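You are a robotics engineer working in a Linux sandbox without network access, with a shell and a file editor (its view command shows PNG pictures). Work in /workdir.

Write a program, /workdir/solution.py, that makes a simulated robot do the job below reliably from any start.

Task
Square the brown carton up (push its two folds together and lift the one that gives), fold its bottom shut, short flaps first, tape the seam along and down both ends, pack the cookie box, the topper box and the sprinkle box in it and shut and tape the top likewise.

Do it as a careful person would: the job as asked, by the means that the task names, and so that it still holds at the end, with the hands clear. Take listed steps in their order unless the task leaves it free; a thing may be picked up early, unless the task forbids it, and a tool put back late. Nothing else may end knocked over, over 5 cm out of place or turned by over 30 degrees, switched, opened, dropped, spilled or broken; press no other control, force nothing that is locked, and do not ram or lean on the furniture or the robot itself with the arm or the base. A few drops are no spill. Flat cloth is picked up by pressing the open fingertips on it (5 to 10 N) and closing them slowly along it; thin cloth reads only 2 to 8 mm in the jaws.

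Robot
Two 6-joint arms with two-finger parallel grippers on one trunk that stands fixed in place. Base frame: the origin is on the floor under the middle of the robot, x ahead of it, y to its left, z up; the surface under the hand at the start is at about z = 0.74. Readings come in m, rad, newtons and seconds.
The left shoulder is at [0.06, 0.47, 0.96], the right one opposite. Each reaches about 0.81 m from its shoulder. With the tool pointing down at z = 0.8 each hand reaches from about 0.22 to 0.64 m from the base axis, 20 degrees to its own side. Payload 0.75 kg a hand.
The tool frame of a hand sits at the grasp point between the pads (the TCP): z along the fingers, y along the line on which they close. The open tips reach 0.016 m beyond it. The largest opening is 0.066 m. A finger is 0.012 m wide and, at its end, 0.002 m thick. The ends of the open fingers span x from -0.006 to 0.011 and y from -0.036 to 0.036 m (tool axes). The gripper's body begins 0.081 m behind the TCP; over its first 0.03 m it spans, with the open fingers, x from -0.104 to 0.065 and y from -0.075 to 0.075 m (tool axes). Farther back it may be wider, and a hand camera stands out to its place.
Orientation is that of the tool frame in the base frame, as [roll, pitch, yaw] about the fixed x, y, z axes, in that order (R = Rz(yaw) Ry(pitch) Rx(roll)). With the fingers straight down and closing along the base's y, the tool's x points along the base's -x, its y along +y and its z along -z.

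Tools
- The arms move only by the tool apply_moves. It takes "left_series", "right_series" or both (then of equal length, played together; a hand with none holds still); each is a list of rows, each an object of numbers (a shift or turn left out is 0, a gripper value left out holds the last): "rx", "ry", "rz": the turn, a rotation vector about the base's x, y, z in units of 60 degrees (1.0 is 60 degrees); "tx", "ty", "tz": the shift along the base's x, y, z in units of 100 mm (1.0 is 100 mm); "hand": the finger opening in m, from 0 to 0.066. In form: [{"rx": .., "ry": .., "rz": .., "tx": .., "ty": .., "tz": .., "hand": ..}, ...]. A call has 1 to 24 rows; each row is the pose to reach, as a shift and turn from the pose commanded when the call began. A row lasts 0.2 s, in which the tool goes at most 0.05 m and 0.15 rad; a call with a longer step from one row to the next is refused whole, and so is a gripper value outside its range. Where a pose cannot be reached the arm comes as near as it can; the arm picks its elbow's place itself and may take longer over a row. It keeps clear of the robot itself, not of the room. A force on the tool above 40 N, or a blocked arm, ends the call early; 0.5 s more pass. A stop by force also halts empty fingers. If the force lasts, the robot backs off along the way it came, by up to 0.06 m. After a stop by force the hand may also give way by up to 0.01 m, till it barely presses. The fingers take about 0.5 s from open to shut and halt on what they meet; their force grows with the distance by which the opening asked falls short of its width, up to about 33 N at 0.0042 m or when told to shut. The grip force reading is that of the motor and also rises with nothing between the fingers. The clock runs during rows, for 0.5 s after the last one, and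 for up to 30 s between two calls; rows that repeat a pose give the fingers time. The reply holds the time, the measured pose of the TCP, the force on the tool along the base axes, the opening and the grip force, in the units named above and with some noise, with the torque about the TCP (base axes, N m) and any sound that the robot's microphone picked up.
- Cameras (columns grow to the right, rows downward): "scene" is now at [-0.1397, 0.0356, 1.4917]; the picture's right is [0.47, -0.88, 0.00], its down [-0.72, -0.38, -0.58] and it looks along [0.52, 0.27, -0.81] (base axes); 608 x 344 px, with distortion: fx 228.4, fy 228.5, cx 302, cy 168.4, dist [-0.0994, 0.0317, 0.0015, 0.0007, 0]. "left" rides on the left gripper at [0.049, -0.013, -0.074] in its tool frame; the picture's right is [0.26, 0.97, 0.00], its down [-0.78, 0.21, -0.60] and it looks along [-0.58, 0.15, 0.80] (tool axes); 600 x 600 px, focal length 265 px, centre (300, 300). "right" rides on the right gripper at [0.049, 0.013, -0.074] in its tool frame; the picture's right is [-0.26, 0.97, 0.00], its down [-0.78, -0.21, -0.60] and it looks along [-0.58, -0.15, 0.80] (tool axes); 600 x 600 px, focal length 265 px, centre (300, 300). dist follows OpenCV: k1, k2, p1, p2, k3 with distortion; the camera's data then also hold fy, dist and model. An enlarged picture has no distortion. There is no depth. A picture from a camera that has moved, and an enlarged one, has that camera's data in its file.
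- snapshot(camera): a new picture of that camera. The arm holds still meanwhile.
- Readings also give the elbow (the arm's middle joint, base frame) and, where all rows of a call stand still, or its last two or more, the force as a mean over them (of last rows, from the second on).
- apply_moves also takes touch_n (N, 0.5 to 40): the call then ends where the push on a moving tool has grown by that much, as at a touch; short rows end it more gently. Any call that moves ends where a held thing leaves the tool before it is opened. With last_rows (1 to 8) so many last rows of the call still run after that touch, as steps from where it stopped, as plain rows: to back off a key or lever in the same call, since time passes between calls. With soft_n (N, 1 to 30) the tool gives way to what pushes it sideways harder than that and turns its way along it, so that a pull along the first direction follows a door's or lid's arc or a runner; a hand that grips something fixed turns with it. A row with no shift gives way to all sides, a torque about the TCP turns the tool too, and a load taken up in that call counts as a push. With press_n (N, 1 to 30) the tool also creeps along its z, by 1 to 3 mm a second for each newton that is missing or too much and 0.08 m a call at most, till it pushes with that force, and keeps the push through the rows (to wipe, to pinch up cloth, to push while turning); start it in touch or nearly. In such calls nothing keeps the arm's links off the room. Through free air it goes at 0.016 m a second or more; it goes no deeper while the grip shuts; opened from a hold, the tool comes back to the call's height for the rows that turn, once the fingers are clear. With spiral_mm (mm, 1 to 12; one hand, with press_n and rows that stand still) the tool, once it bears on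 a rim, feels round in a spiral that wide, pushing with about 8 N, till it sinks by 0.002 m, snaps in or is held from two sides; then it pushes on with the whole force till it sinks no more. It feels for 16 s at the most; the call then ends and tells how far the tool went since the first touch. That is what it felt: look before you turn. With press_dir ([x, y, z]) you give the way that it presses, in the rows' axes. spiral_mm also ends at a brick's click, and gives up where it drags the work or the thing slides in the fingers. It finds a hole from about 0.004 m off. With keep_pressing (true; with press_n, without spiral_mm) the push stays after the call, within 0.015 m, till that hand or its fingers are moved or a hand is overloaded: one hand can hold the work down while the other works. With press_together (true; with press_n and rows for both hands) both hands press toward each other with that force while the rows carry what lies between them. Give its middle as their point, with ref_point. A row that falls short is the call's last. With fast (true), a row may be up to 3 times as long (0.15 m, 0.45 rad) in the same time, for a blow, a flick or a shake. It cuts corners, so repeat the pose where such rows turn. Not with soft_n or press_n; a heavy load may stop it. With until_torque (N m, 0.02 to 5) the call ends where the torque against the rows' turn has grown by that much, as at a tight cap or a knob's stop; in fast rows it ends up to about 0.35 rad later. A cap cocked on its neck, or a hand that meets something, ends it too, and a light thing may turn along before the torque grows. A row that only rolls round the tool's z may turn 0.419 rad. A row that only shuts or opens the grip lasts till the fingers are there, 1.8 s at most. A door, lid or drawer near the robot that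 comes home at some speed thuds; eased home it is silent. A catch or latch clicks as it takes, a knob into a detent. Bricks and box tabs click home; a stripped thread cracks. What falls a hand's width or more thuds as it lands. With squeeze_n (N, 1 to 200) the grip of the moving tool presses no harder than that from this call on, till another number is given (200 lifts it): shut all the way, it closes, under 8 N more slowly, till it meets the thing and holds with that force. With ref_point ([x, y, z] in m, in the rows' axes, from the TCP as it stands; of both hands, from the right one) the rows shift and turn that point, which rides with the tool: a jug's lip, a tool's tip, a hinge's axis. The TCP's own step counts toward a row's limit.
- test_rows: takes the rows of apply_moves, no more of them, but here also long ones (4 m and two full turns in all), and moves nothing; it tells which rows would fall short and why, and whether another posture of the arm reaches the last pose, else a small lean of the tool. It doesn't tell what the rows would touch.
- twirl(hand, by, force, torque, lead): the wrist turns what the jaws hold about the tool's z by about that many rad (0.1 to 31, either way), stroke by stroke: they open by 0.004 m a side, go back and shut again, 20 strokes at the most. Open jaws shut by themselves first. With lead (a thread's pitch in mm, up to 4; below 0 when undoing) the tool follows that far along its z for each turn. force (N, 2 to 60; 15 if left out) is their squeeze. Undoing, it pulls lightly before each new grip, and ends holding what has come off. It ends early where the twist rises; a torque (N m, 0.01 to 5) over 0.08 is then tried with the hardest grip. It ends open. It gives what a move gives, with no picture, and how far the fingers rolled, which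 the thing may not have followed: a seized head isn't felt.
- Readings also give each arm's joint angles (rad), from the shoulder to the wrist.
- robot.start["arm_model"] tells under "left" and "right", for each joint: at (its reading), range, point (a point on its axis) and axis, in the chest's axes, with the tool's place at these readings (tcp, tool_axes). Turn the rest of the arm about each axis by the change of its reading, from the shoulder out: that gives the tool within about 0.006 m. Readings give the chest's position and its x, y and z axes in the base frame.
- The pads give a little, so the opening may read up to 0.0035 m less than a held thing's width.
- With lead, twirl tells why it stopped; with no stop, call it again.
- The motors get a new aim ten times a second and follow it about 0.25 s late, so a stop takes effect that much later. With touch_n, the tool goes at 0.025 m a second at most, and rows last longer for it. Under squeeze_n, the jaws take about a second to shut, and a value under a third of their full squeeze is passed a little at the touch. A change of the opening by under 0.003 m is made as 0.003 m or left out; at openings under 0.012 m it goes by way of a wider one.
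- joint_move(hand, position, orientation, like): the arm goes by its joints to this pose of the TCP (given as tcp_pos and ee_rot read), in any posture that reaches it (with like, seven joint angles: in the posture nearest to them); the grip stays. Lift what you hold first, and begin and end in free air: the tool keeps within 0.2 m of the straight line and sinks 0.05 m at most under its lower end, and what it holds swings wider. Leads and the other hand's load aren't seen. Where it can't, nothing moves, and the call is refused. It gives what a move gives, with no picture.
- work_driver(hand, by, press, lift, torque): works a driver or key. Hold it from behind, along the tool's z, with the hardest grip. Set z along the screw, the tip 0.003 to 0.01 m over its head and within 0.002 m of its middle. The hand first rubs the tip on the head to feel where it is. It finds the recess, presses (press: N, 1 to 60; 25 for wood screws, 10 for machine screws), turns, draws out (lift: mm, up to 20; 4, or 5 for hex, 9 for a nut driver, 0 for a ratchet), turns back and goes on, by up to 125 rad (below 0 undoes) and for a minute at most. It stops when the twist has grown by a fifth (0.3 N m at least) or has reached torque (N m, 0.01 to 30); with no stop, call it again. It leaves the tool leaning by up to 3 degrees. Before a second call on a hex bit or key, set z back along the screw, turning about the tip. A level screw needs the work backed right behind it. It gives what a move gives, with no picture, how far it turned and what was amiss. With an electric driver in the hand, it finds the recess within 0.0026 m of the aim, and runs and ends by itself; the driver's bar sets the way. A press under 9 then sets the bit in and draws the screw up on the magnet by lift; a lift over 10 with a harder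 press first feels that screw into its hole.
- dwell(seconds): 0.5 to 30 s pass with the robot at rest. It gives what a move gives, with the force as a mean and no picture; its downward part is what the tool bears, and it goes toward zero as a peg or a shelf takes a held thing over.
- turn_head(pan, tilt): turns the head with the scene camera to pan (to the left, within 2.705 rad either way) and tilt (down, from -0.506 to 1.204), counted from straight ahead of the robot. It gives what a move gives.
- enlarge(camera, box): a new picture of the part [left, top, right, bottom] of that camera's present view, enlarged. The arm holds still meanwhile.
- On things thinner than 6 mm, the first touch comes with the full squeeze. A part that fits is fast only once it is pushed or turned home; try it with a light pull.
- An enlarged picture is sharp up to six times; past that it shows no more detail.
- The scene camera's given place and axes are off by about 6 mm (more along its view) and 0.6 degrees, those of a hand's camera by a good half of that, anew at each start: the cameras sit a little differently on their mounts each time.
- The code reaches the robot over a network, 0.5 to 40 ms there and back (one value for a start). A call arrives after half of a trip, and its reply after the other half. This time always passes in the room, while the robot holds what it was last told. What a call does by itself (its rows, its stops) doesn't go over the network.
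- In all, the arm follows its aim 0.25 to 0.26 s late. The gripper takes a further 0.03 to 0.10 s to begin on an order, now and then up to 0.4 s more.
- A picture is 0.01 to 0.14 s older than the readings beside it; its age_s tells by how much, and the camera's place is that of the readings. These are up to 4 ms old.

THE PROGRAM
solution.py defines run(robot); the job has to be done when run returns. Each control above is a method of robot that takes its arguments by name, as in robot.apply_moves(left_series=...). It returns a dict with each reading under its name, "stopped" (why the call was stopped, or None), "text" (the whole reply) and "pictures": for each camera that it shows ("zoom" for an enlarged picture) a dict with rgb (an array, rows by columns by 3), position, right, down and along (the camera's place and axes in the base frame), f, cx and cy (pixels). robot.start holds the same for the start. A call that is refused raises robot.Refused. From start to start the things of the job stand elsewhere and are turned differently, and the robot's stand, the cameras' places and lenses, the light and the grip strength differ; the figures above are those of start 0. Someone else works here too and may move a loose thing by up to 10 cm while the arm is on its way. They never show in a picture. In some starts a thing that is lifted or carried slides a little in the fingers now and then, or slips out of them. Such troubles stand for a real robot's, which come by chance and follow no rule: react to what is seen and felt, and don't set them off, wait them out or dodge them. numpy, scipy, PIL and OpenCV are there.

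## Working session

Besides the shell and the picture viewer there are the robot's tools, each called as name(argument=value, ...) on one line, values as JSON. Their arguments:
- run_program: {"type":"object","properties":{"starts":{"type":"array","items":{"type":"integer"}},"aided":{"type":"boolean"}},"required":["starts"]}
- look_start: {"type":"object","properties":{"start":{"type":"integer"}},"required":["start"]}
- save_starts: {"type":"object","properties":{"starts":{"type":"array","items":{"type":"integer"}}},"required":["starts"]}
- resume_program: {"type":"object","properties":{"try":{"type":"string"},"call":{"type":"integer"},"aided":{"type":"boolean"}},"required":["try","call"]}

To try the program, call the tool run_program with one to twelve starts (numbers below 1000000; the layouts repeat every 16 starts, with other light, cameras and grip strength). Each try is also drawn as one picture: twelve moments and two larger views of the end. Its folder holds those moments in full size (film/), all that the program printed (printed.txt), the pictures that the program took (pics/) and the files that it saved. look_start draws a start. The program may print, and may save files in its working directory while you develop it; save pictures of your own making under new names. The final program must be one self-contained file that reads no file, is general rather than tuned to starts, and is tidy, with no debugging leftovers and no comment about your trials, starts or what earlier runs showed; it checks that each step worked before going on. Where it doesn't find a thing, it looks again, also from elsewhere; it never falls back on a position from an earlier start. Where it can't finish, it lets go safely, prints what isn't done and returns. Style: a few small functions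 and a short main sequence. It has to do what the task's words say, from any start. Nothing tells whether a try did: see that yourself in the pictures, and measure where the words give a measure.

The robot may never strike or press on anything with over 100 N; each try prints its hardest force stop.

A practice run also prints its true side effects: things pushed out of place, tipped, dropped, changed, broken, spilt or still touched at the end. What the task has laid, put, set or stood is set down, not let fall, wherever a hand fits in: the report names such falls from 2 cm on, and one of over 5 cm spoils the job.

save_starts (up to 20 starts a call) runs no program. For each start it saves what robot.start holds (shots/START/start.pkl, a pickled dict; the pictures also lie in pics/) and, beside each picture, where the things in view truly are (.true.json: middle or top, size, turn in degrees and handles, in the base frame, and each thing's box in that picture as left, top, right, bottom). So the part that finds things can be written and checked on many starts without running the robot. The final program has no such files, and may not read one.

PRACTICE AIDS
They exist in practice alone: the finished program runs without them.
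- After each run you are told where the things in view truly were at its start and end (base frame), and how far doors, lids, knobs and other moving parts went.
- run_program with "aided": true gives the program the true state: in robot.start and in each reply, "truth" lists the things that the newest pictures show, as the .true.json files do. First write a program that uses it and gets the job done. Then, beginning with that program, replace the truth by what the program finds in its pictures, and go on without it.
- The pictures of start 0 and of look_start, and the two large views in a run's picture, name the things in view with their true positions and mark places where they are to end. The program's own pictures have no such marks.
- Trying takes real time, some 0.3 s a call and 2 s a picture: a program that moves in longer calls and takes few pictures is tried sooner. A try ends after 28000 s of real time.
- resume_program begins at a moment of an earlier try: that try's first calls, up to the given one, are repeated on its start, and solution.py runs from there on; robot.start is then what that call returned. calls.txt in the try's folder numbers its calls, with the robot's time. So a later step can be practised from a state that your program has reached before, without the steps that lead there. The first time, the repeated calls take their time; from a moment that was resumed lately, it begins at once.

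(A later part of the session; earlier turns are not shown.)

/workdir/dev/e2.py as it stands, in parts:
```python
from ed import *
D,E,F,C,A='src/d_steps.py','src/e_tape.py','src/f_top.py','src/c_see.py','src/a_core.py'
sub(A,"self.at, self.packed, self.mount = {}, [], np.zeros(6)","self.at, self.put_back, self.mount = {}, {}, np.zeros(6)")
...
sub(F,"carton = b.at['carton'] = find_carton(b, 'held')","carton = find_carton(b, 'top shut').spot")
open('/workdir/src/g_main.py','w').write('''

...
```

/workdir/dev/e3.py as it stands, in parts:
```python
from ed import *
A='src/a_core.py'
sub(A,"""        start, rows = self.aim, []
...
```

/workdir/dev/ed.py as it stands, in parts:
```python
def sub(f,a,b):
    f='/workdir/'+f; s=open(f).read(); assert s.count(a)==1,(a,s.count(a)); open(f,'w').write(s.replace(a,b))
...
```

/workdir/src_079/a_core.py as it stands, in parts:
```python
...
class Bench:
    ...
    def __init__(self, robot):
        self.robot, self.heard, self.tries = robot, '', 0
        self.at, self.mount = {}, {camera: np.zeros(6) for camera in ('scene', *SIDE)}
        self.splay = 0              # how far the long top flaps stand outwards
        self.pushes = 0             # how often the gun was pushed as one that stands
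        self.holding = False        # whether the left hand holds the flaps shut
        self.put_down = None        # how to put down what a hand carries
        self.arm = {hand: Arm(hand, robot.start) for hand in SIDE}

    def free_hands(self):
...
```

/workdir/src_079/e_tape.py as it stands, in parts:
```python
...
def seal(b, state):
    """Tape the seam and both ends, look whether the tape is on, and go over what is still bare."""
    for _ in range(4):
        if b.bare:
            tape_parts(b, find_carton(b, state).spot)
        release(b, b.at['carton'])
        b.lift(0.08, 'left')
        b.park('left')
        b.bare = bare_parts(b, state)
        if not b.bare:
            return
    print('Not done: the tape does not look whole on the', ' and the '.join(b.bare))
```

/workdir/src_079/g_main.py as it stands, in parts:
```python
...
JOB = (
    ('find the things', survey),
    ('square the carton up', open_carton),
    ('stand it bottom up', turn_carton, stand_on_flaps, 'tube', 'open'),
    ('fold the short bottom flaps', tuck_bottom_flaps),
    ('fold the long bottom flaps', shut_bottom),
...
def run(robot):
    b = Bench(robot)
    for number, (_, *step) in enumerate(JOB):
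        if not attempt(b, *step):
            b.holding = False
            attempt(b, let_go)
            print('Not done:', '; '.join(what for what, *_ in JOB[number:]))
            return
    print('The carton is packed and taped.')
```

```bash
cd /workdir; cat src/b_things.py; sed -n 1,330p src/c_see.py
```

```text
# ---------------------------------------------------------------- the things

# The carton's frame has its origin in the middle of the walls and x along the seam, away from the robot.
HALF_LENGTH, HALF_WIDTH, FLAP = 0.1115, 0.0765, 0.076
END, LID = 0.1133, 0.05                         # outer face of an end wall, and of the shut flaps
SHORT_HINGE, LONG_HINGE = 0.0445, 0.048
ON_BOTTOM, ON_FLAPS, ON_SIDE, ON_END = TABLE + vec(LID, 0.124, 0.0785, END)
FLAT_HALF = vec(0.124, 0.185)                   # flat: x towards the top flaps, the folds at either end of y
FLAT_TOP = 0.0115
BOXES = {'cookie box': vec(0.115, 0.056, 0.038), 'topper box': vec(0.095, 0.05, 0.034),
         'sprinkle box': vec(0.075, 0.046, 0.036)}

# The gun's frame, as it lies on its side: x from the handle to the nose.
GUN_OUTLINE = ((-0.033, 0), (0.125, 0.065)), ((0.12, -0.035), (0.04, 0.035))      # two rectangles: middle, half sizes
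GUN_HEIGHT, HANDLE_END = 0.029, vec(-0.125, -0.017, 0)
ON_ITS_SIDE, UPSIDE_DOWN, ON_ITS_EDGE, ON_ITS_BACK = range(4)
ROLLER, ROLLER_RADIUS = vec(0.1415, -0.0505, 0), 0.012
ROLL, ROLL_RADIUS = vec(0.033, 0.009, 0), 0.0535
GUN_GRIP = Way(vec(-0.04, -0.017, -0.009), DOWN @ rot(Z, 180))
GUN_WEIGHT, GUN_MIDDLE = 2.8, vec(0.04, -0.005, 0)


# ---------------------------------------------------------------- pictures

# Tints as the logarithms of red and of blue over green, against the white of the table.
WHITE, CARD, TAPE, RED, BLUE, GREEN, DARK = range(7)
TINTS = np.array([(0, 0), (0.2, -0.3), (0.42, -0.75), (0.85, -0.1), (-0.3, 0.45), (-0.42, -0.55)], np.float32)
BOX_COLOURS = dict(zip(BOXES, (RED, BLUE, GREEN)))
BROWN = (CARD, TAPE)


class Camera:
    """The camera of a picture, whose mount is off by a turn and a shift."""

    def __init__(self, picture, mount):
        axes = np.array([picture[key] for key in ('right', 'down', 'along')])
        self.axes, self.position = turn(mount[:3]) @ axes, picture['position'] + mount[3:] @ axes
        self.focus, self.middle = vec(picture['f'], picture.get('fy', picture['f'])), vec(picture['cx'], picture['cy']) - 0.5
        self.picture, self.size = picture, vec(*picture['rgb'].shape[1::-1])

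    def pixels(self, points):
        local = (np.reshape(points, (-1, 3)) - self.position) @ self.axes.T
        flat = local[:, :2] / np.maximum(local[:, 2:], 0.01)
        if 'dist' in self.picture:
            flat = cv2.projectPoints(np.insert(flat, 2, 1, 1), 0 * Z, 0 * Z, np.eye(3), vec(*self.picture['dist']))[0][:, 0]
        return flat * self.focus + self.middle

    def shows(self, point):
        return np.all(np.abs(self.pixels(point) / self.size - 0.5) < 0.5)

    def per_metre(self, point):
        return self.focus[0] / ((point - self.position) @ self.axes[2])


class View(Camera):
    """A picture with its pixels sorted by colour."""

    def __init__(self, picture, mount):
        super().__init__(picture, mount)
        rgb = cv2.GaussianBlur(picture['rgb'].astype(np.float32), (0, 0), 0.6)
        logs, unclipped = np.log(rgb + 3), rgb.max(-1) < 250
        logs -= np.median(logs[unclipped & (rgb[..., 2] >= np.percentile(rgb[unclipped, 2], 85))], 0)
        self.light, self.tint = logs[..., 1], logs[..., ::2] - logs[..., 1:2]
        self.colour = np.argmin(np.square(self.tint[:, :, None] - TINTS).sum(-1), -1)
        self.colour[(self.colour == WHITE) & (self.light < -0.85)] = DARK
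        self.colour[rgb[..., 1] > 240] = WHITE
        slope = np.linalg.norm(np.gradient(cv2.GaussianBlur(np.log(rgb + 15), (0, 0), 0.8), axis=(0, 1)), axis=(0, 3))
        self.edges = (np.tanh(slope / 0.08) - 0.3) * (cv2.erode(np.uint8(self.colour == DARK), np.ones((3, 3))) == 0)

    def sample(self, image, points):
        """The image's values at a grid of points."""
        where = self.pixels(points).reshape(*points.shape[:2], 2).astype(np.float32)
        return cv2.remap(image.astype(np.float32), where, None, cv2.INTER_LINEAR)

    def paint(self, parts):
        """Draw convex parts (corners, colours) over one another, each with its number."""
        canvas = np.zeros(self.colour.shape, np.uint8)
        for number, (corners, _) in enumerate(parts, 1):
            hull = cv2.convexHull((np.clip(self.pixels(corners), -2000, 2000) * 16).round().astype(np.int32))
            cv2.fillConvexPoly(canvas, hull, number, shift=4)
        return canvas

    def hide(self, parts):
        self.colour[cv2.dilate(self.paint(parts), np.ones((9, 9))) > 0] = DARK

    def fit(self, model, guesses, steps, hiding=(DARK,), edges=0, held_back=0):
        """The values for which the model's parts best cover their colours, and how well they do, from 0 to 1.

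        `edges` weighs how well their outlines lie on edges, `held_back` how near the values stay to the first guess.
        """
        votes = np.array([np.select([np.isin(self.colour, colours), np.isin(self.colour, hiding)], [1, 0], -1) * bool(colours)
                          for _, colours in [(None, ()), *model(*guesses[0])]], np.int8)

        def cover(canvas, window=np.s_[:, :]):
            return np.take_along_axis(votes[:, window[0], window[1]], canvas[window][None], 0)[0]

        def score(values):
            canvas = self.paint(model(*values))
            left, top, width, height = cv2.boundingRect(canvas)
            window = np.s_[max(0, top - 1):top + height + 1, max(0, left - 1):left + width + 1]
            total = cover(canvas, window).sum() - np.sum(np.square(np.subtract(values, guesses[0]) / steps) * held_back)
            if edges:
                total += edges * self.edges[window][cv2.morphologyEx(canvas[window], cv2.MORPH_GRADIENT, np.ones((3, 3))) > 0].sum()
            return total

        rough = max((climb(score, guess, steps, (2, 1, 0.5)) for guess in guesses), key=score)
        best = climb(score, rough, steps, (1, 0.5, 0.25, 0.12, 0.06))
        canvas = self.paint(model(*best))
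        inside = cover(canvas)[votes.any((1, 2))[canvas]]
        rim = votes[1][(cv2.dilate(canvas, np.ones((11, 11))) > 0) & (cv2.dilate(canvas, np.ones((5, 5))) == 0)]
        return best, (inside > 0).sum() / max(1, (inside != 0).sum(), 0.4 * len(inside)) - (rim > 0).sum() / max(1, len(rim))


def climb(score, start, steps, scales):
    """Pattern search along each value, and along mixtures of them."""
    values, top = np.array(start, float), score(start)
    mixtures = np.random.default_rng(0).normal(0, 0.7, (len(scales), 2 * len(steps), len(steps)))
    for scale, mixture in zip(scales, mixtures):
        for _ in range(12):
            before = top
            for move in np.vstack([np.eye(len(steps)), mixture]) * steps * scale:
                for other in (values + move, values - move):
                    if (value := score(other)) > top:
                        values, top = other, value
                        break
            if top == before:
                break
    return values


def grid(xs, ys, z):
    return np.stack(np.broadcast_arrays(xs[:, None], ys, z), -1)


def block(low, high):
    return np.array([(x, y, z) for x in (low[0], high[0]) for y in (low[1], high[1]) for z in (low[2], high[2])], float)


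def drum(middle, size, low, high):
    return np.array([vec(*middle[:2], z) + size * vec(cos(a), sin(a), 0) for a in range(0, 360, 20) for z in (low, high)])


def placed(parts, centre, R):
    return [(centre + corners @ R.T, colours) for corners, colours in parts]


def standing(parts, height):
    """The model of a thing that stands with its origin at a height, by x, y and its turn."""
    return lambda x, y, yaw: placed(parts, vec(x, y, height), rot(Z, yaw))


# ---------------------------------------------------------------- what the things look like

def box_parts(name):
    half = BOXES[name] / 2
    label = half * (0.88, 0.82, 1)
    return [(block(-half, half), (BOX_COLOURS[name],)), (block(label * (-1, -1, 1), label), ())]


FLAT_PARTS = [(block((*-FLAT_HALF, 0), (*FLAT_HALF, FLAT_TOP - 0.002)), BROWN)]
HANDLE_PART = block((-0.153, -0.028, -0.02), (-0.028, -0.006, 0.02)), (RED,)
PLATE = np.array([(-0.044, -0.036, 0.028), (-0.044, 0.022, 0.028), (0.066, 0.028, 0.028), (0.148, -0.04, 0.028), (0.144, -0.051, 0.028)])
STRAND = np.array([(*end, z) for end in ((0.08, 0.035), (0.131, -0.0565)) for z in (-0.025, 0.025)])
HELD_GUN_PARTS = [HANDLE_PART, (STRAND, (TAPE,)), (drum(ROLLER, ROLLER_RADIUS, -0.025, 0.025), (TAPE,)),
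                  (drum(ROLLER, ROLLER_RADIUS, 0.025, 0.025), (DARK, CARD)), (drum(ROLL, ROLL_RADIUS, -0.025, 0.025), (TAPE,)),
                  (drum(ROLL, ROLL_RADIUS, 0.025, 0.025), (CARD, WHITE)), (drum(ROLL, 0.038, 0.025, 0.025), (RED,))]


def gun_parts(lie):
    """The gun as seen from above. Upside down, a plate hides most of the roll; when it stands, the red hub need not show."""
    stands = lie >= ON_ITS_EDGE
    parts = [(drum(ROLL, ROLL_RADIUS, -0.025, 0.025), (TAPE,)), HANDLE_PART, (drum(ROLL, ROLL_RADIUS, 0.025, 0.025), (TAPE,)),
             (drum(ROLL, 0.038, 0.025, 0.025) * (not stands), (RED,)), (PLATE * (lie == UPSIDE_DOWN), ()),
             (drum(ROLL, 0.038, 0.025, 0.025) * stands, (RED, TAPE)), (STRAND * (lie == ON_ITS_BACK), (TAPE,))]
    turned = np.eye(3), np.diag([1, -1, 1]), rot(Y, -6.7) @ rot(X, 90), rot(Y, -21) @ rot(X, -90)
    return placed(parts, (0, 0, 0.017, 0.021)[lie] * Z, turned[lie])


def carton_parts(low, high, skew, flaps=()):
    """The walls from one height to another, out of square by an angle, and flaps (outward, angle) on them."""
    shear = np.array([[1, sin(skew), 0], [0, cos(skew), 0], [0, 0, 1]])
    parts = [block((-END, -HALF_WIDTH - 0.002, low), (END, HALF_WIDTH + 0.002, high))]
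    for out, angle in flaps:
        half = HALF_WIDTH - 0.004 if out[0] else HALF_LENGTH - 0.002
        parts.append(np.array([on_flap(Spot(0 * Z, 0), out, angle, rho, off, along) for rho in (0, FLAP)
                               for off in (-0.002, 0.002) for along in (-half, half)]))
    return [(corners @ shear.T, BROWN) for corners in parts]


# For each thing: its parts by the way it lies, the height of its origin, the colours that give it away, its size, what may hide it.
LOOKS = {'gun': (list(map(gun_parts, range(4))), TABLE + GUN_HEIGHT, (TAPE,), 0.1, (DARK, CARD)),
         'flat': ([FLAT_PARTS], TABLE, (CARD,), 0.17, (DARK,)),
         **{name: ([box_parts(name)], TABLE + size[2] / 2, (BOX_COLOURS[name],), 0.07, (DARK, *BROWN)) for name, size in BOXES.items()}}
TIPS = LONG_HINGE + FLAP
# For each state: the height of the carton's middle, how it is tipped over, and its parts by skew and by flap angles.
SHAPES = {
    'tube': (None, rot(X, 90), lambda skew, *_: carton_parts(-TIPS, TIPS, skew)),
    'open': (ON_FLAPS, np.eye(3), lambda skew, *_: carton_parts(-TIPS, TIPS, skew)),
    'tucked': (ON_FLAPS, np.eye(3), lambda skew, a, b: carton_parts(-TIPS, LONG_HINGE, skew, ((Y, a), (-Y, b)))),
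    'bottom shut': (ON_FLAPS, np.eye(3), lambda skew, *_: carton_parts(-TIPS, LID, skew)),
    'on end': (ON_END, rot(Y, -90), lambda *_: carton_parts(-LID, TIPS, 0)),
    'upright': (ON_BOTTOM, np.eye(3), lambda _, a, b: carton_parts(-LID, LONG_HINGE, 0, ((Y, a), (-Y, b), (X, 0), (-X, 0)))),
    'half shut': (ON_BOTTOM, np.eye(3), lambda _, a, b: carton_parts(-LID, LONG_HINGE, 0, ((Y, a), (-Y, b)))),
    'top shut': (ON_BOTTOM, np.eye(3), lambda *_: carton_parts(-LID, LID, 0)),
}


def carton_model(state):
    height, tipped, parts = SHAPES[state]

    def model(x, y, yaw, skew, a, b):
        z = height or TABLE + 0.002 + HALF_WIDTH * cos(skew)
        return placed(parts(skew, a, b), vec(x, y, z), rot(Z, yaw) @ tipped)

    return model


# ---------------------------------------------------------------- looking

TABLE_MIDDLE, HEAD = vec(0.46, 0.06, TABLE), dict(pan=0.1, tilt=0.95)


def turn_head(b, **aim):
    b.call('turn_head', **aim)
    b.scene = b.call('snapshot', camera='scene')['pictures']['scene']


def scene_view(b, centre, half):
    """An enlarged picture round a point, which shows `half` above and below it."""
    camera = Camera(b.scene, b.mount['scene'])
    middle, reach = camera.pixels(centre)[0], half * camera.per_metre(centre) * camera.size / camera.size[1]
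    box = [*np.maximum(0, middle - reach), *np.minimum(camera.size, middle + reach)]
    return View(b.call('enlarge', camera='scene', box=list(map(int, box)))['pictures']['zoom'], b.mount['scene'])


def hand_view(b, hand):
    picture, read, true = b.call('snapshot', camera=hand)['pictures'][hand], b.arm[hand].as_read(), b.arm[hand].pose()
    R = true.R @ read.R.T
    return View({**picture, 'position': true.p + R @ (picture['position'] - read.p),
                 **{key: R @ picture[key] for key in ('right', 'down', 'along')}}, b.mount[hand])


def views(b, centre, half):
    """One look after another: close round a point, at the whole table, from the hands, with the head turned."""
    yield scene_view(b, centre, half)
    yield scene_view(b, TABLE_MIDDLE, 0.33)
    for hand in sorted(b.free_hands(), key=lambda hand: radius(hand, centre)):
        b.go(hand, Way(vec(0.42, 0.3 * SIDE[hand], 1.07), rot(Z, -40 * SIDE[hand]) @ DOWN))
        view = hand_view(b, hand)
        b.park(hand)
        yield view
    for pan in (0.6, -0.4):
        turn_head(b, **{**HEAD, 'pan': pan})
        view = scene_view(b, TABLE_MIDDLE, 0.4)
        turn_head(b, **HEAD)
        yield view


def likely_places(b, view, colours, size, height):
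    """The three places on the work table where the colours fill a square of this size best."""
    points = grid(np.arange(0.2, 0.78, 0.004), np.arange(b.right_end, 0.6, 0.004), height)
    share = cv2.GaussianBlur(view.sample(np.isin(view.colour, colours), points), (0, 0), size / 0.012)
    for _ in range(3):
        place = points.reshape(-1, 3)[np.argmax(share)]
        share[np.linalg.norm(points - place, axis=-1) < size] = 0
        yield place


def match(b, view, name):
    """Where a box, the gun or the flat carton is in this view, or None."""
    lies, height, colours, size, hiding = LOOKS[name]
    if name in BOXES and (gun := b.at.get('gun')):
        view.hide(placed(gun_parts(gun.lie), gun.c, gun.R))
    if name == 'gun' and (carton := b.at.get('carton')):
        view.hide(placed(carton_parts(-LID, LID, 0), carton.c, carton.R))

    def model(x, y, yaw, lie):
        return standing(lies[round(lie)], height)(x, y, yaw)

    known = b.at.get(name)
    kinds = range(len(lies))[:1 if not known else 2 if b.pushes > 2 else None]
    nearby = [(*known.c[:2], known.yaw + yaw, lie) for yaw in (0, -30, 30) for lie in kinds] if known else []
    anywhere = ((*place[:2], yaw, lie) for place in likely_places(b, view, colours, size, height)
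                for yaw in range(0, 360 if name == 'gun' else 180, 30) for lie in kinds)
    for guesses, good in zip((nearby, chain(nearby, anywhere)), (0.89, 0.72) if len(kinds) > 1 else (0.78, 0.62)):
        if guesses := list(guesses):
            (x, y, yaw, lie), quality = view.fit(model, guesses, (size / 10, size / 10, 7, 1e-9), hiding)
            seen(b, name, (x, y, yaw, round(lie)), quality)
            spot = Spot(vec(x, y, height), wrap(yaw), round(lie))
            if guesses != nearby and len(kinds) > 1 and 0.4 < quality < 0.9:
                spot, quality = propped(view, spot, quality, kinds)
            if quality > good and view.shows(spot.at(0.03, 0)) and view.shows(spot.at(-0.7 * size, 0)):
                return bottom_first(view, spot) if name == 'flat' else spot


def propped(view, gun, quality, kinds):
    """The gun's place and how well it fits: tilted, as if it rested on something, where that fits clearly better."""
    lies, height, *_, hiding = LOOKS['gun']

    def resting(x, y, yaw, lie, *tilt):
        spot = Spot(vec(x, y, height), wrap(yaw), round(lie), tilt)
        corners = np.vstack([corners for corners, _ in lies[spot.lie]])
        spot.c[2] += corners[:, 2].min() - (corners @ spot.R[2]).min()
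        return spot

    def model(*values):
        spot = resting(*values)
        return placed(lies[spot.lie], spot.c, spot.R)

    guesses = [(*gun.c[:2], gun.yaw + yaw, lie, 0, 0) for lie in kinds for yaw in (0, -30, 30)]
    values, better = view.fit(model, guesses, (0.01, 0.01, 7, 1e-9, 6, 8), hiding, held_back=(0, 0, 0, 0, 20, 20))
    seen(0, 'tilt', values, better - quality)
    return (resting(*values), better) if better > quality + 0.04 and 8 < resting(*values).tilt < 45 else (gun, quality)


def bottom_first(view, flat):
    """Turn the flat carton's frame so that its short wall, which the slots between the flaps mark off, is on the left."""
    def darkness(y):
        along = np.concatenate([np.linspace(0.06, 0.115, 12) * side for side in (-1, 1)])
        return view.sample(view.light, flat.c + grid(along, y + np.linspace(-0.01, 0.01, 21), FLAT_TOP) @ flat.R.T).min(1).mean()

    return flat if darkness(0.035) < darkness(-0.035) else Spot(flat.c, wrap(flat.yaw + 180))


def find(b, name, first=None):
    """Look for a box, the gun or the flat carton till it is seen, and keep its place."""
    for view in chain([first] if first else [], views(b, b.at[name].c if name in b.at else TABLE_MIDDLE, LOOKS[name][3] + 0.06)):
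        if spot := match(b, view, name):
            b.at[name] = spot
            return spot
    raise Trouble(f'the {name} is nowhere to be seen')


def look_at_table(b, *names):
    view = scene_view(b, TABLE_MIDDLE, 0.3)
    for name in names:
        find(b, name, view)
    return view


def close_look(b, hand, name):
    """The place of a thing that a hand is about to take, if possible as its own camera sees it; None if it was moved."""
    known = b.at[name]
    for look in (lambda: hand_view(b, hand), lambda: scene_view(b, known.c, 0.16))[name == 'gun':]:
        spot = match(b, look(), name)
        if spot and spot.near(known, 0.018, 10):
            return spot


Sight = namedtuple('Sight', 'state spot skew flaps quality')
```

```bash
cd /workdir; grep -n "b\.bare\|print(" src/*.py; cat > /tmp/e.py <<'EOF'
from ed import sub
sub('src/a_core.py', """        self.put_down = None        # how to put down what a hand carries
""", """        self.put_down = None        # how to put down what a hand carries
        self.undone = []
""")
sub('src/e_tape.py', """    print('Not done: the tape does not look whole on the', ' and the '.join(b.bare))""",
"""    b.undone += [f'make the tape whole on the {part} of the {state.split()[0]}' for part in b.bare]""")
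sub('src/g_main.py', """            print('Not done:', '; '.join(what for what, *_ in JOB[number:]))
            return
    print('The carton is packed and taped.')""", """            b.undone += [what for what, *_ in JOB[number:]]
            break
    print('Not done: ' + '; '.join(b.undone) if b.undone else 'The carton is packed and taped.')""")
EOF
cd dev; PYTHONPATH=. python /tmp/e.py; python build.py; cd ..; python dev/chk.py; diff solution.py final_079.py; cp solution.py final_081.py; cp -r src src_081
```

```text
src/d_steps.py:418:    b.holding, b.splay, b.rips, b.bare = True, 0, 0, list(TAPING)
src/e_tape.py:343:    if b.bare != ['near end']:
src/e_tape.py:347:    while b.bare:
src/e_tape.py:348:        TAPING[b.bare[0]](roller)
src/e_tape.py:349:        del b.bare[0]
src/e_tape.py:356:        if b.bare:
src/e_tape.py:361:        b.bare = bare_parts(b, state)
src/e_tape.py:362:        if not b.bare:
src/e_tape.py:364:    print('Not done: the tape does not look whole on the', ' and the '.join(b.bare))
src/g_main.py:31:            print('Trouble:', trouble)
src/g_main.py:61:            print('Not done:', '; '.join(what for what, *_ in JOB[number:]))
src/g_main.py:63:    print('The carton is packed and taped.')
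1874 lines
undefined []
unused ['JOINT_RANGE', 'run'] []
1925 lines
239d238
<         self.undone = []
692,695c691
<     """Where the opened carton is, and in which of the states. It is taken to be near its last place unless another fits better."""
<     def best(places, turns):
<         return max((fit_carton(b, view, state, places, turns) for state in states), key=lambda other: other.quality)
< 
---
>     """Where the opened carton is, and in which of the states; its turn is taken to be near the one last known."""
698,701c694,697
<         sight = best([known], [0])
<         if sight.quality < 0.93:
<             elsewhere = best([known, *likely_places(b, view, (CARD,), 0.15, known[2])][:3], (0, -45, 45, 90))
<             sight = elsewhere if elsewhere.quality > sight.quality + 0.02 else sight
---
>         for places, turns in (([known], [0]), ([known, *likely_places(b, view, (CARD,), 0.15, known[2])][:3], (0, -45, 45, 90))):
>             sight = max((fit_carton(b, view, state, places, turns) for state in states), key=lambda other: other.quality)
>             if sight.quality > 0.93:
>                 break
1606c1602
<     b.undone += [f'make the tape whole on the {part} of the {state.split()[0]}' for part in b.bare]
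---
>     print('Not done: the tape does not look whole on the', ' and the '.join(b.bare))
1871,1873c1867,1869
<             b.undone += [what for what, *_ in JOB[number:]]
<             break
<     print('Not done: ' + '; '.join(b.undone) if b.undone else 'The carton is packed and taped.')
---
>             print('Not done:', '; '.join(what for what, *_ in JOB[number:]))
>             return
>     print('The carton is packed and taped.')
```

```bash
cd /workdir; sed -n 330,493p src/c_see.py
```

```text
Sight = namedtuple('Sight', 'state spot skew flaps quality')


def fit_carton(b, view, state, places, turns):
    known = b.at['carton']
    guesses = [(*place[:2], known.yaw + yaw, 0, -b.splay, -b.splay) for place in places for yaw in turns]
    (x, y, yaw, skew, *flaps), quality = view.fit(carton_model(state), guesses, (0.01, 0.01, 4, 4, 8, 8),
                                                 (DARK, RED, BLUE, GREEN), held_back=(0, 0, 0, 5, 5, 5))
    return Sight(state, Spot(vec(x, y, SHAPES[state][0] or ON_SIDE), known.yaw + wrap(yaw - known.yaw, 180)), skew, flaps, quality)


def find_carton(b, *states):
    """Where the opened carton is, and in which of the states. It is taken to be near its last place unless another fits better."""
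    def best(places, turns):
        return max((fit_carton(b, view, state, places, turns) for state in states), key=lambda other: other.quality)

    known = b.at['carton'].c
    for view in views(b, known, 0.2):
        sight = best([known], [0])
        if sight.quality < 0.93:
            elsewhere = best([known, *likely_places(b, view, (CARD,), 0.15, known[2])][:3], (0, -45, 45, 90))
            sight = elsewhere if elsewhere.quality > sight.quality + 0.02 else sight
        seen(b, 'carton', sight, sight.quality)
        if sight.quality > 0.75:
            b.at['carton'] = sight.spot
            return sight
    raise Trouble('the carton is not seen as it should be: ' + ' or '.join(states))


def seen_inside(b, hand, name):
    """Whether the camera of a hand over the open carton sees the box in it."""
    view, carton = hand_view(b, hand), b.at['carton']
    inside = carton.c + grid(np.linspace(-0.1, 0.1, 100), np.linspace(-0.07, 0.07, 70), 0) @ carton.R.T
    share = view.sample(view.colour == BOX_COLOURS[name], inside).mean()
    seen(b, 'inside', share, 0)
    return share > 0.015


def find_roller(b, point, G):
    """The true place and turn of the held gun's roller, which is at the height of the point and near it, turned about as G.

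    The carton's place is brought up to date from the same picture.
    """
    def turned(lean, twist):
        return G @ rot(Z, lean) @ rot(Y, twist)

    def model(x, y, *angles):
        return placed(HELD_GUN_PARTS, vec(x, y, point[2]) - turned(*angles) @ ROLLER, turned(*angles))

    carton, guesses = b.at['carton'], [(*point[:2] + shift, 0, 0) for shift in product((0, -0.015, 0.015), repeat=2)]
    view = scene_view(b, point + G @ (ROLL - ROLLER) * 0.8, 0.16)
    gun, quality = view.fit(model, guesses, (0.005, 0.005, 2, 3), edges=3, held_back=(0, 0, 60, 8))
    seen(b, 'roller', gun, quality)
    if quality < 0.45 or abs(gun[3]) > 25:
        raise Trouble('the gun does not sit in the hand as it should')
    view.hide(model(*gun))
    (x, y, yaw), _ = view.fit(standing(carton_parts(TABLE - carton.c[2], LID, 0), carton.c[2]), [(*carton.c[:2], carton.yaw)],
                              (0.01, 0.01, 3), held_back=(100, 100, 300))
    b.at['carton'] = Spot(vec(x, y, carton.c[2]), yaw)
    return vec(*gun[:2], point[2]), turned(*gun[2:])


def carton_in(view, carton):
    """The shut carton's place as it shows in this view."""
    parts = carton_parts(TABLE - carton.c[2], LID, 0) + carton_parts(LID, LID, 0)
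    (*centre, yaw), _ = view.fit(lambda x, y, z, yaw: placed(parts, vec(x, y, z), rot(Z, yaw)), [(*carton.c, carton.yaw)],
                                 (0.005, 0.005, 0.005, 2), edges=3, held_back=(15, 15, 30, 30))
    return Spot(centre, yaw)


def shows_tape(view, carton, lane):
    """Whether at all these points of the seam or a wall the middle is redder and glossier than the card on either side."""
    def shade(*bands):
        ys = np.concatenate([np.linspace(*band, 8) for band in bands])
        points = carton.c + (lane[:, None] + ys[:, None] * Y) @ carton.R.T
        return np.median(view.sample(view.tint[..., 0] + 0.3 * view.light, points), 1)

    seen(0, 'tape', shade((-0.016, 0.016)) - shade((-0.06, -0.038), (0.038, 0.06)), 0)
    return np.min(shade((-0.016, 0.016)) - shade((-0.06, -0.038), (0.038, 0.06))) > 0.04


# ---------------------------------------------------------------- bringing the arms and the camera to agree

SIGHTINGS = ((0.3, 0.07, 1.04, 20, 90), (0.3, 0.07, 1.04, 70, 90), (0.46, 0.07, 0.88, 70, 90), (0.3, 0.07, 0.87, 25, 50),
             (0.46, 0.27, 0.87, 25, 50), (0.33, 0.24, 0.98, 65, 90))      # fingertip x, y, z; the hand's lean and its heading
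SEEN_TIP, TIP_SHIFT = vec(0.006, 0, 0.013), vec(0, 0.0034)      # the tip in the tool's frame; as the hand's own camera sees it
ERROR_SIZES = np.concatenate([[0.007] * 3, [0.004, 0.004, 0.007], *[np.radians([0.7, 0.4, 0.4, 1.6, 1.5, 0.1])] * 2])


def tip_pixel(view, pose):
    """The dark pixel that lies farthest along the shut fingers, or None."""
    point = pose.p + pose.R @ SEEN_TIP
    (expected, behind), scale = view.pixels([point, point - 0.035 * pose.R[:, 2]]), view.per_metre(point)
    dark = (view.light < -1) & (view.colour == DARK) | (view.light + np.maximum(0, view.tint.max(-1)) < -1.7)
    count, patches = cv2.connectedComponents(cv2.morphologyEx(np.uint8(dark), cv2.MORPH_OPEN, np.ones((3, 3))))
    pixels, numbers = np.argwhere(patches)[:, ::-1], patches[patches > 0]
    fingers = np.bincount(numbers[np.linalg.norm(pixels - behind, axis=1) < 0.025 * scale], minlength=count).argmax()
    pixels = pixels[(numbers == fingers) & (np.linalg.norm(pixels - expected, axis=1) < 0.045 * scale)]
    along = unit(expected - behind)
    if len(pixels):
        return pixels[pixels @ along > (pixels @ along).max() - 0.002 * scale].mean(0) + 0.002 * scale * along


def calibrate(b):
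    """Show the fingertips to the scene camera, and work out how its mount and the arms' joints are off."""
    sightings = []
    for x, y, z, lean, towards in SIGHTINGS:
        b.both(lambda hand: [tip(vec(x, SIDE[hand] * y, z), rot(Z, SIDE[hand] * (towards - 90)) @ rot(X, -SIDE[hand] * lean) @ DOWN, 0)],
               speed=0.24, hold=1)
        view = scene_view(b, vec(x, 0, z), max(0.13, 0.6 * y + 0.04))
        for k, arm in enumerate(b.arm.values()):
            if (pixel := tip_pixel(view, arm.pose())) is not None:
                sightings.append((k, Arm(arm.hand, arm.reading), view.picture, pixel))

    def misses(errors):
        for k, arm, picture, pixel in sightings:
            arm.offset, camera = errors[6 + 6 * k:12 + 6 * k], Camera(picture, errors[:6])
            pose = arm.pose()
            yield (camera.pixels(pose.p + pose.R @ SEEN_TIP)[0] - pixel) / camera.per_metre(pose.p)

    def solve():
        return ERROR_SIZES * least_squares(lambda u: np.concatenate([0.5 * u, *[miss / 0.002 for miss in misses(u * ERROR_SIZES)]]),
                                           0 * ERROR_SIZES, loss='soft_l1').x

    sightings = [sighting for sighting, miss in zip(sightings, misses(solve())) if np.linalg.norm(miss) < 0.005]
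    errors = solve()
    seen(b, 'calibration', errors, list(misses(errors)))
    if sum(np.linalg.norm(miss) < 0.004 for miss in misses(errors)) < 9:
        raise Trouble('the fingertips are not seen where the arms are')
    b.mount['scene'], b.arm['left'].offset, b.arm['right'].offset = errors.reshape(3, 6)


def calibrate_hands(b):
    """Each hand's camera is off by as much as it sees its fingertips shifted, each wrist as it sees the flat carton turned."""
    flat = b.at['flat']
    b.both(lambda hand: [Way(vec(0.31, 0.02 + 0.12 * SIDE[hand], 1.0), DOWN, 0)], hold=1)
    for hand, arm in b.arm.items():
        view, pose = hand_view(b, hand), arm.pose()
        (_, _, yaw), quality = view.fit(standing(FLAT_PARTS, TABLE), [(*flat.c[:2], flat.yaw)], (0.01, 0.01, 3))
        seen(b, 'roll', yaw - flat.yaw, quality)
        if (pixel := tip_pixel(view, pose)) is not None:
            shift = (view.pixels(pose.p + pose.R @ SEEN_TIP)[0] - pixel) / view.per_metre(pose.p)
            seen(b, 'tip', shift, 0)
            b.mount[hand][3:5] = (shift - TIP_SHIFT) * (np.linalg.norm(shift - TIP_SHIFT) < 0.012)
        if quality > 0.7 and abs(yaw - flat.yaw) < 10:
            arm.offset[5] -= SIDE[hand] * np.radians(yaw - flat.yaw)


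def survey(b):
    """Get the arms and the cameras to agree, and find the things and the table's near edge."""
    turn_head(b, **HEAD)
    b.park()
    calibrate(b)
    b.park()
    b.right_end = -0.5
    view = look_at_table(b, 'gun')
    b.gun_home, b.right_end = b.at['gun'], b.at['gun'].c[1] - 0.11
    for name in ('flat', *BOXES):
        find(b, name, view)
    xs = np.arange(0.34, 0.15, -0.004)
    dark = view.sample(view.colour == DARK, grid(xs, np.arange(-0.25, 0.4, 0.005), TABLE)).mean(1)
    b.edge = xs[np.argmax(np.append(dark[:-1] > 0.35, True))]
    calibrate_hands(b)
    b.park()
```

run_program(starts=[4000,4001,4002,4003,4004,4005,4006,4007,4008,4009,4010,4011], aided=false)

```text
start 4000: the program ran to its end; ended at 680 s after 370 calls; force stops 0; side effects: none; picture: runs/081_start4000/film.png
truly, at the start (base frame, m): brown carton middle [0.351, 0.137, 0.742], turned -71.0 degrees; cookie box middle [0.591, 0.168, 0.759], turned 154.0 degrees; brown carton inside top [0.312, 0.124, 0.818], turned -71.0 degrees; topper box middle [0.59, 0.387, 0.757], turned -179.0 degrees; sprinkle box middle [0.588, -0.133, 0.758], turned 13.0 degrees; brown carton back bottom flap middle [0.319, -0.032, 0.751], turned to 0.0 degrees (shut 90.0, open 0.0); brown carton back wall middle [0.4, -0.004, 0.751], turned to 178.0 degrees (shut 90.0, open 0.0); brown carton front bottom flap middle [0.27, 0.109, 0.742], turned to 0.0 degrees (shut 90.0, open 0.0); brown carton left wall middle [0.34, 0.171, 0.748], turned to 2.0 degrees (shut 90.0, open 0.0); brown carton left bottom flap middle [0.262, 0.144, 0.748], turned to 0.0 degrees (shut 90.0, open 0.0); brown carton left top flap middle [0.418, 0.197, 0.748], turned to 0.0 degrees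 (shut 90.0, open 0.0); brown carton back top flap middle [0.482, 0.024, 0.751], turned to 0.0 degrees (shut 90.0, open 0.0); brown carton front top flap middle [0.433, 0.165, 0.742], turned to 0.0 degrees (shut 90.0, open 0.0); red tape gun middle [0.468, -0.302, 0.769], turned 20.0 degrees
truly, at the end (base frame, m): brown carton middle [0.451, -0.1, 0.79], turned 134.0 degrees; cookie box middle [0.473, -0.011, 0.766], turned 43.0 degrees; topper box middle [0.522, -0.063, 0.763], turned 43.0 degrees; small dropper bottle middle [0.308, -0.529, 0.773], turned -115.0 degrees; small dropper bottle middle [0.348, -0.571, 0.773], turned -90.0 degrees; small dropper bottle middle [0.308, -0.613, 0.773], turned -65.0 degrees; red tape gun middle [0.472, -0.31, 0.769], turned 18.0 degrees; small dropper bottle middle [0.348, -0.655, 0.773], turned -115.0 degrees; colour holder middle [0.418, -0.655, 0.753], turned -90.0 degrees; small dropper bottle middle [0.308, -0.697, 0.773], turned -90.0 degrees; brown carton front top flap middle [0.478, -0.073, 0.838], turned to 90.2 degrees (shut 90.0, open 0.0); small dropper bottle middle [0.348, -0.739, 0.773], turned -65.0 degrees; brown carton left top flap middle [0.559, -0.1, 0.834], turned to 90.8 degrees (shut 90.0, open 0.0)
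truly, parts that move: brown carton back bottom flap turns from 90 (shut) to 0 (open) degrees: 0 at the start, -1 to 90.5 on the way, 90 at the end; brown carton back wall turns from 90 (shut) to 0 (open) degrees: 178 at the start, 45 to 178 on the way, 88.8 at the end; brown carton front bottom flap turns from 90 (shut) to 0 (open) degrees: 0 at the start, -1.2 to 90.5 on the way, 90 at the end; brown carton left wall turns from 90 (shut) to 0 (open) degrees: 2 at the start, 2 to 135 on the way, 91.2 at the end; brown carton left bottom flap turns from 90 (shut) to 0 (open) degrees: 0 at the start, -1.4 to 155.7 on the way, 89.7 at the end; brown carton left top flap turns from 90 (shut) to 0 (open) degrees: 0 at the start, 0 to 151 on the way, 90.8 at the end; brown carton back top flap turns from 90 (shut) to 0 (open) degrees: 0 at the start, -80.8 to 90.3 on the way, 90.3 at the end; brown carton front top flap turns from 90 (shut) to 0 (open) degrees: 0 at the start, -91.9 to 90.5 on the way, 90.2 at the end
The carton is packed and taped.

start 4001: the program ran to its end; ended at 693 s after 373 calls; force stops 0; side effects: none; picture: runs/081_start4001/film.png
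truly, at the start (base frame, m): brown carton middle [0.411, 0.215, 0.742], turned -117.0 degrees; cookie box middle [0.343, 0.423, 0.759], turned 58.0 degrees; brown carton inside top [0.374, 0.234, 0.818], turned -117.0 degrees; topper box middle [0.607, 0.373, 0.757], turned -74.0 degrees; sprinkle box middle [0.494, -0.097, 0.758], turned 51.0 degrees; brown carton back wall middle [0.343, 0.082, 0.751], turned to 178.0 degrees (shut 90.0, open 0.0); brown carton back bottom flap middle [0.266, 0.121, 0.751], turned to 0.0 degrees (shut 90.0, open 0.0); brown carton back top flap middle [0.42, 0.042, 0.751], turned to 0.0 degrees (shut 90.0, open 0.0); brown carton left bottom flap middle [0.354, 0.284, 0.748], turned to 0.0 degrees (shut 90.0, open 0.0); brown carton front bottom flap middle [0.334, 0.254, 0.742], turned to 0.0 degrees (shut 90.0, open 0.0); brown carton left wall middle [0.427, 0.246, 0.748], turned to 2.0 degrees (shut 90.0, open 0.0); brown carton left top flap middle [0.5, 0.209, 0.748], turned to 0.0 degrees (shut 90.0, open 0.0); red tape gun middle [0.466, -0.264, 0.769], turned 9.0 degrees
truly, at the end (base frame, m): brown carton middle [0.45, -0.088, 0.79], turned 134.0 degrees; cookie box middle [0.474, 0.0, 0.766], turned -138.0 degrees; topper box middle [0.523, -0.049, 0.763], turned -137.0 degrees; small dropper bottle middle [0.308, -0.479, 0.773], turned -115.0 degrees; small dropper bottle middle [0.348, -0.521, 0.773], turned -90.0 degrees; small dropper bottle middle [0.308, -0.563, 0.773], turned -65.0 degrees; small dropper bottle middle [0.348, -0.605, 0.773], turned -115.0 degrees; red tape gun middle [0.471, -0.275, 0.769], turned 10.0 degrees; small dropper bottle middle [0.308, -0.647, 0.773], turned -90.0 degrees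; colour holder middle [0.418, -0.605, 0.753], turned -90.0 degrees; small dropper bottle middle [0.348, -0.689, 0.773], turned -65.0 degrees; small dropper bottle middle [0.308, -0.731, 0.773], turned -115.0 degrees; brown carton front top flap middle [0.477, -0.061, 0.838], turned to 90.2 degrees (shut 90.0, open 0.0)
truly, parts that move: brown carton back wall turns from 90 (shut) to 0 (open) degrees: 178 at the start, 45 to 178 on the way, 88.9 at the end; brown carton back bottom flap turns from 90 (shut) to 0 (open) degrees: 0 at the start, 0 to 90.5 on the way, 90 at the end; brown carton back top flap turns from 90 (shut) to 0 (open) degrees: 0 at the start, -81.2 to 90.3 on the way, 90.3 at the end; brown carton left bottom flap turns from 90 (shut) to 0 (open) degrees: 0 at the start, -0.8 to 155.6 on the way, 89.7 at the end; brown carton front bottom flap turns from 90 (shut) to 0 (open) degrees: 0 at the start, -1.1 to 90.5 on the way, 90 at the end; brown carton left wall turns from 90 (shut) to 0 (open) degrees: 2 at the start, 2 to 135 on the way, 91.1 at the end; brown carton left top flap turns from 90 (shut) to 0 (open) degrees: 0 at the start, 0 to 150.3 on the way, 90.4 at the end; brown carton right top flap turns from 90 (shut) to 0 (open) degrees: -0 at the start, -0 to 98.7 on the way, 90 at the end
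Trouble: it found no way there; nothing moved
The carton is packed and taped.

start 4002: the program ran to its end; ended at 728 s after 385 calls; force stops 0; side effects: none; picture: runs/081_start4002/film.png
truly, at the start (base frame, m): brown carton middle [0.452, 0.147, 0.742], turned -96.0 degrees; cookie box middle [0.42, 0.376, 0.759], turned -104.0 degrees; brown carton inside top [0.41, 0.152, 0.818], turned -96.0 degrees; topper box middle [0.707, 0.406, 0.757], turned 92.0 degrees; sprinkle box middle [0.695, -0.282, 0.758], turned 101.0 degrees; brown carton left bottom flap middle [0.374, 0.191, 0.748], turned to 0.0 degrees (shut 90.0, open 0.0); brown carton left wall middle [0.456, 0.182, 0.748], turned to 2.0 degrees (shut 90.0, open 0.0); brown carton front bottom flap middle [0.366, 0.157, 0.742], turned to 0.0 degrees (shut 90.0, open 0.0); brown carton back bottom flap middle [0.35, 0.008, 0.751], turned to 0.0 degrees (shut 90.0, open 0.0); brown carton left top flap middle [0.538, 0.173, 0.748], turned to 0.0 degrees (shut 90.0, open 0.0); brown carton back wall middle [0.436, -0.002, 0.751], turned to 178.0 degrees (shut 90.0, open 0.0); brown carton front top flap middle [0.538, 0.138, 0.742], turned to 0.0 degrees (shut 90.0, open 0.0); brown carton back top flap middle [0.521, -0.011, 0.751], turned to 0.0 degrees (shut 90.0, open 0.0); red tape gun middle [0.448, -0.284, 0.769], turned 10.0 degrees
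truly, at the end (base frame, m): brown carton middle [0.442, -0.104, 0.79], turned 132.0 degrees; cookie box middle [0.468, -0.011, 0.766], turned -138.0 degrees; topper box middle [0.517, -0.063, 0.763], turned 41.0 degrees; sprinkle box middle [0.471, -0.024, 0.803], turned 41.0 degrees; small dropper bottle middle [0.358, -0.529, 0.773], turned -115.0 degrees; small dropper bottle middle [0.398, -0.571, 0.773], turned -90.0 degrees; red tape gun middle [0.45, -0.297, 0.769], turned 7.0 degrees; small dropper bottle middle [0.358, -0.613, 0.773], turned -65.0 degrees; small dropper bottle middle [0.398, -0.655, 0.773], turned -115.0 degrees; small dropper bottle middle [0.358, -0.697, 0.773], turned -90.0 degrees; brown carton front top flap middle [0.471, -0.079, 0.838], turned to 90.1 degrees (shut 90.0, open 0.0); colour holder middle [0.468, -0.655, 0.753], turned -90.0 degrees; brown carton left top flap middle [0.549, -0.108, 0.833], turned to 91.6 degrees (shut 90.0, open 0.0); small dropper bottle middle [0.398, -0.739, 0.773], turned -65.0 degrees
truly, parts that move: brown carton left bottom flap turns from 90 (shut) to 0 (open) degrees: 0 at the start, -2.7 to 154.7 on the way, 89.7 at the end; brown carton left wall turns from 90 (shut) to 0 (open) degrees: 2 at the start, 2 to 135 on the way, 89.6 at the end; brown carton front bottom flap turns from 90 (shut) to 0 (open) degrees: 0 at the start, -1.9 to 90.5 on the way, 90 at the end; brown carton back bottom flap turns from 90 (shut) to 0 (open) degrees: 0 at the start, 0 to 90.6 on the way, 90 at the end; brown carton left top flap turns from 90 (shut) to 0 (open) degrees: 0 at the start, 0 to 152.4 on the way, 91.6 at the end; brown carton back wall turns from 90 (shut) to 0 (open) degrees: 178 at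 the start, 45 to 178 on the way, 90.4 at the end; brown carton front top flap turns from 90 (shut) to 0 (open) degrees: 0 at the start, -92.2 to 90.4 on the way, 90.1 at the end; brown carton back top flap turns from 90 (shut) to 0 (open) degrees: 0 at the start, -81.3 to 90.3 on the way, 90.3 at the end
The carton is packed and taped.

start 4003: the program ran to its end; ended at 706 s after 376 calls; force stops 0; side effects: none; picture: runs/081_start4003/film.png
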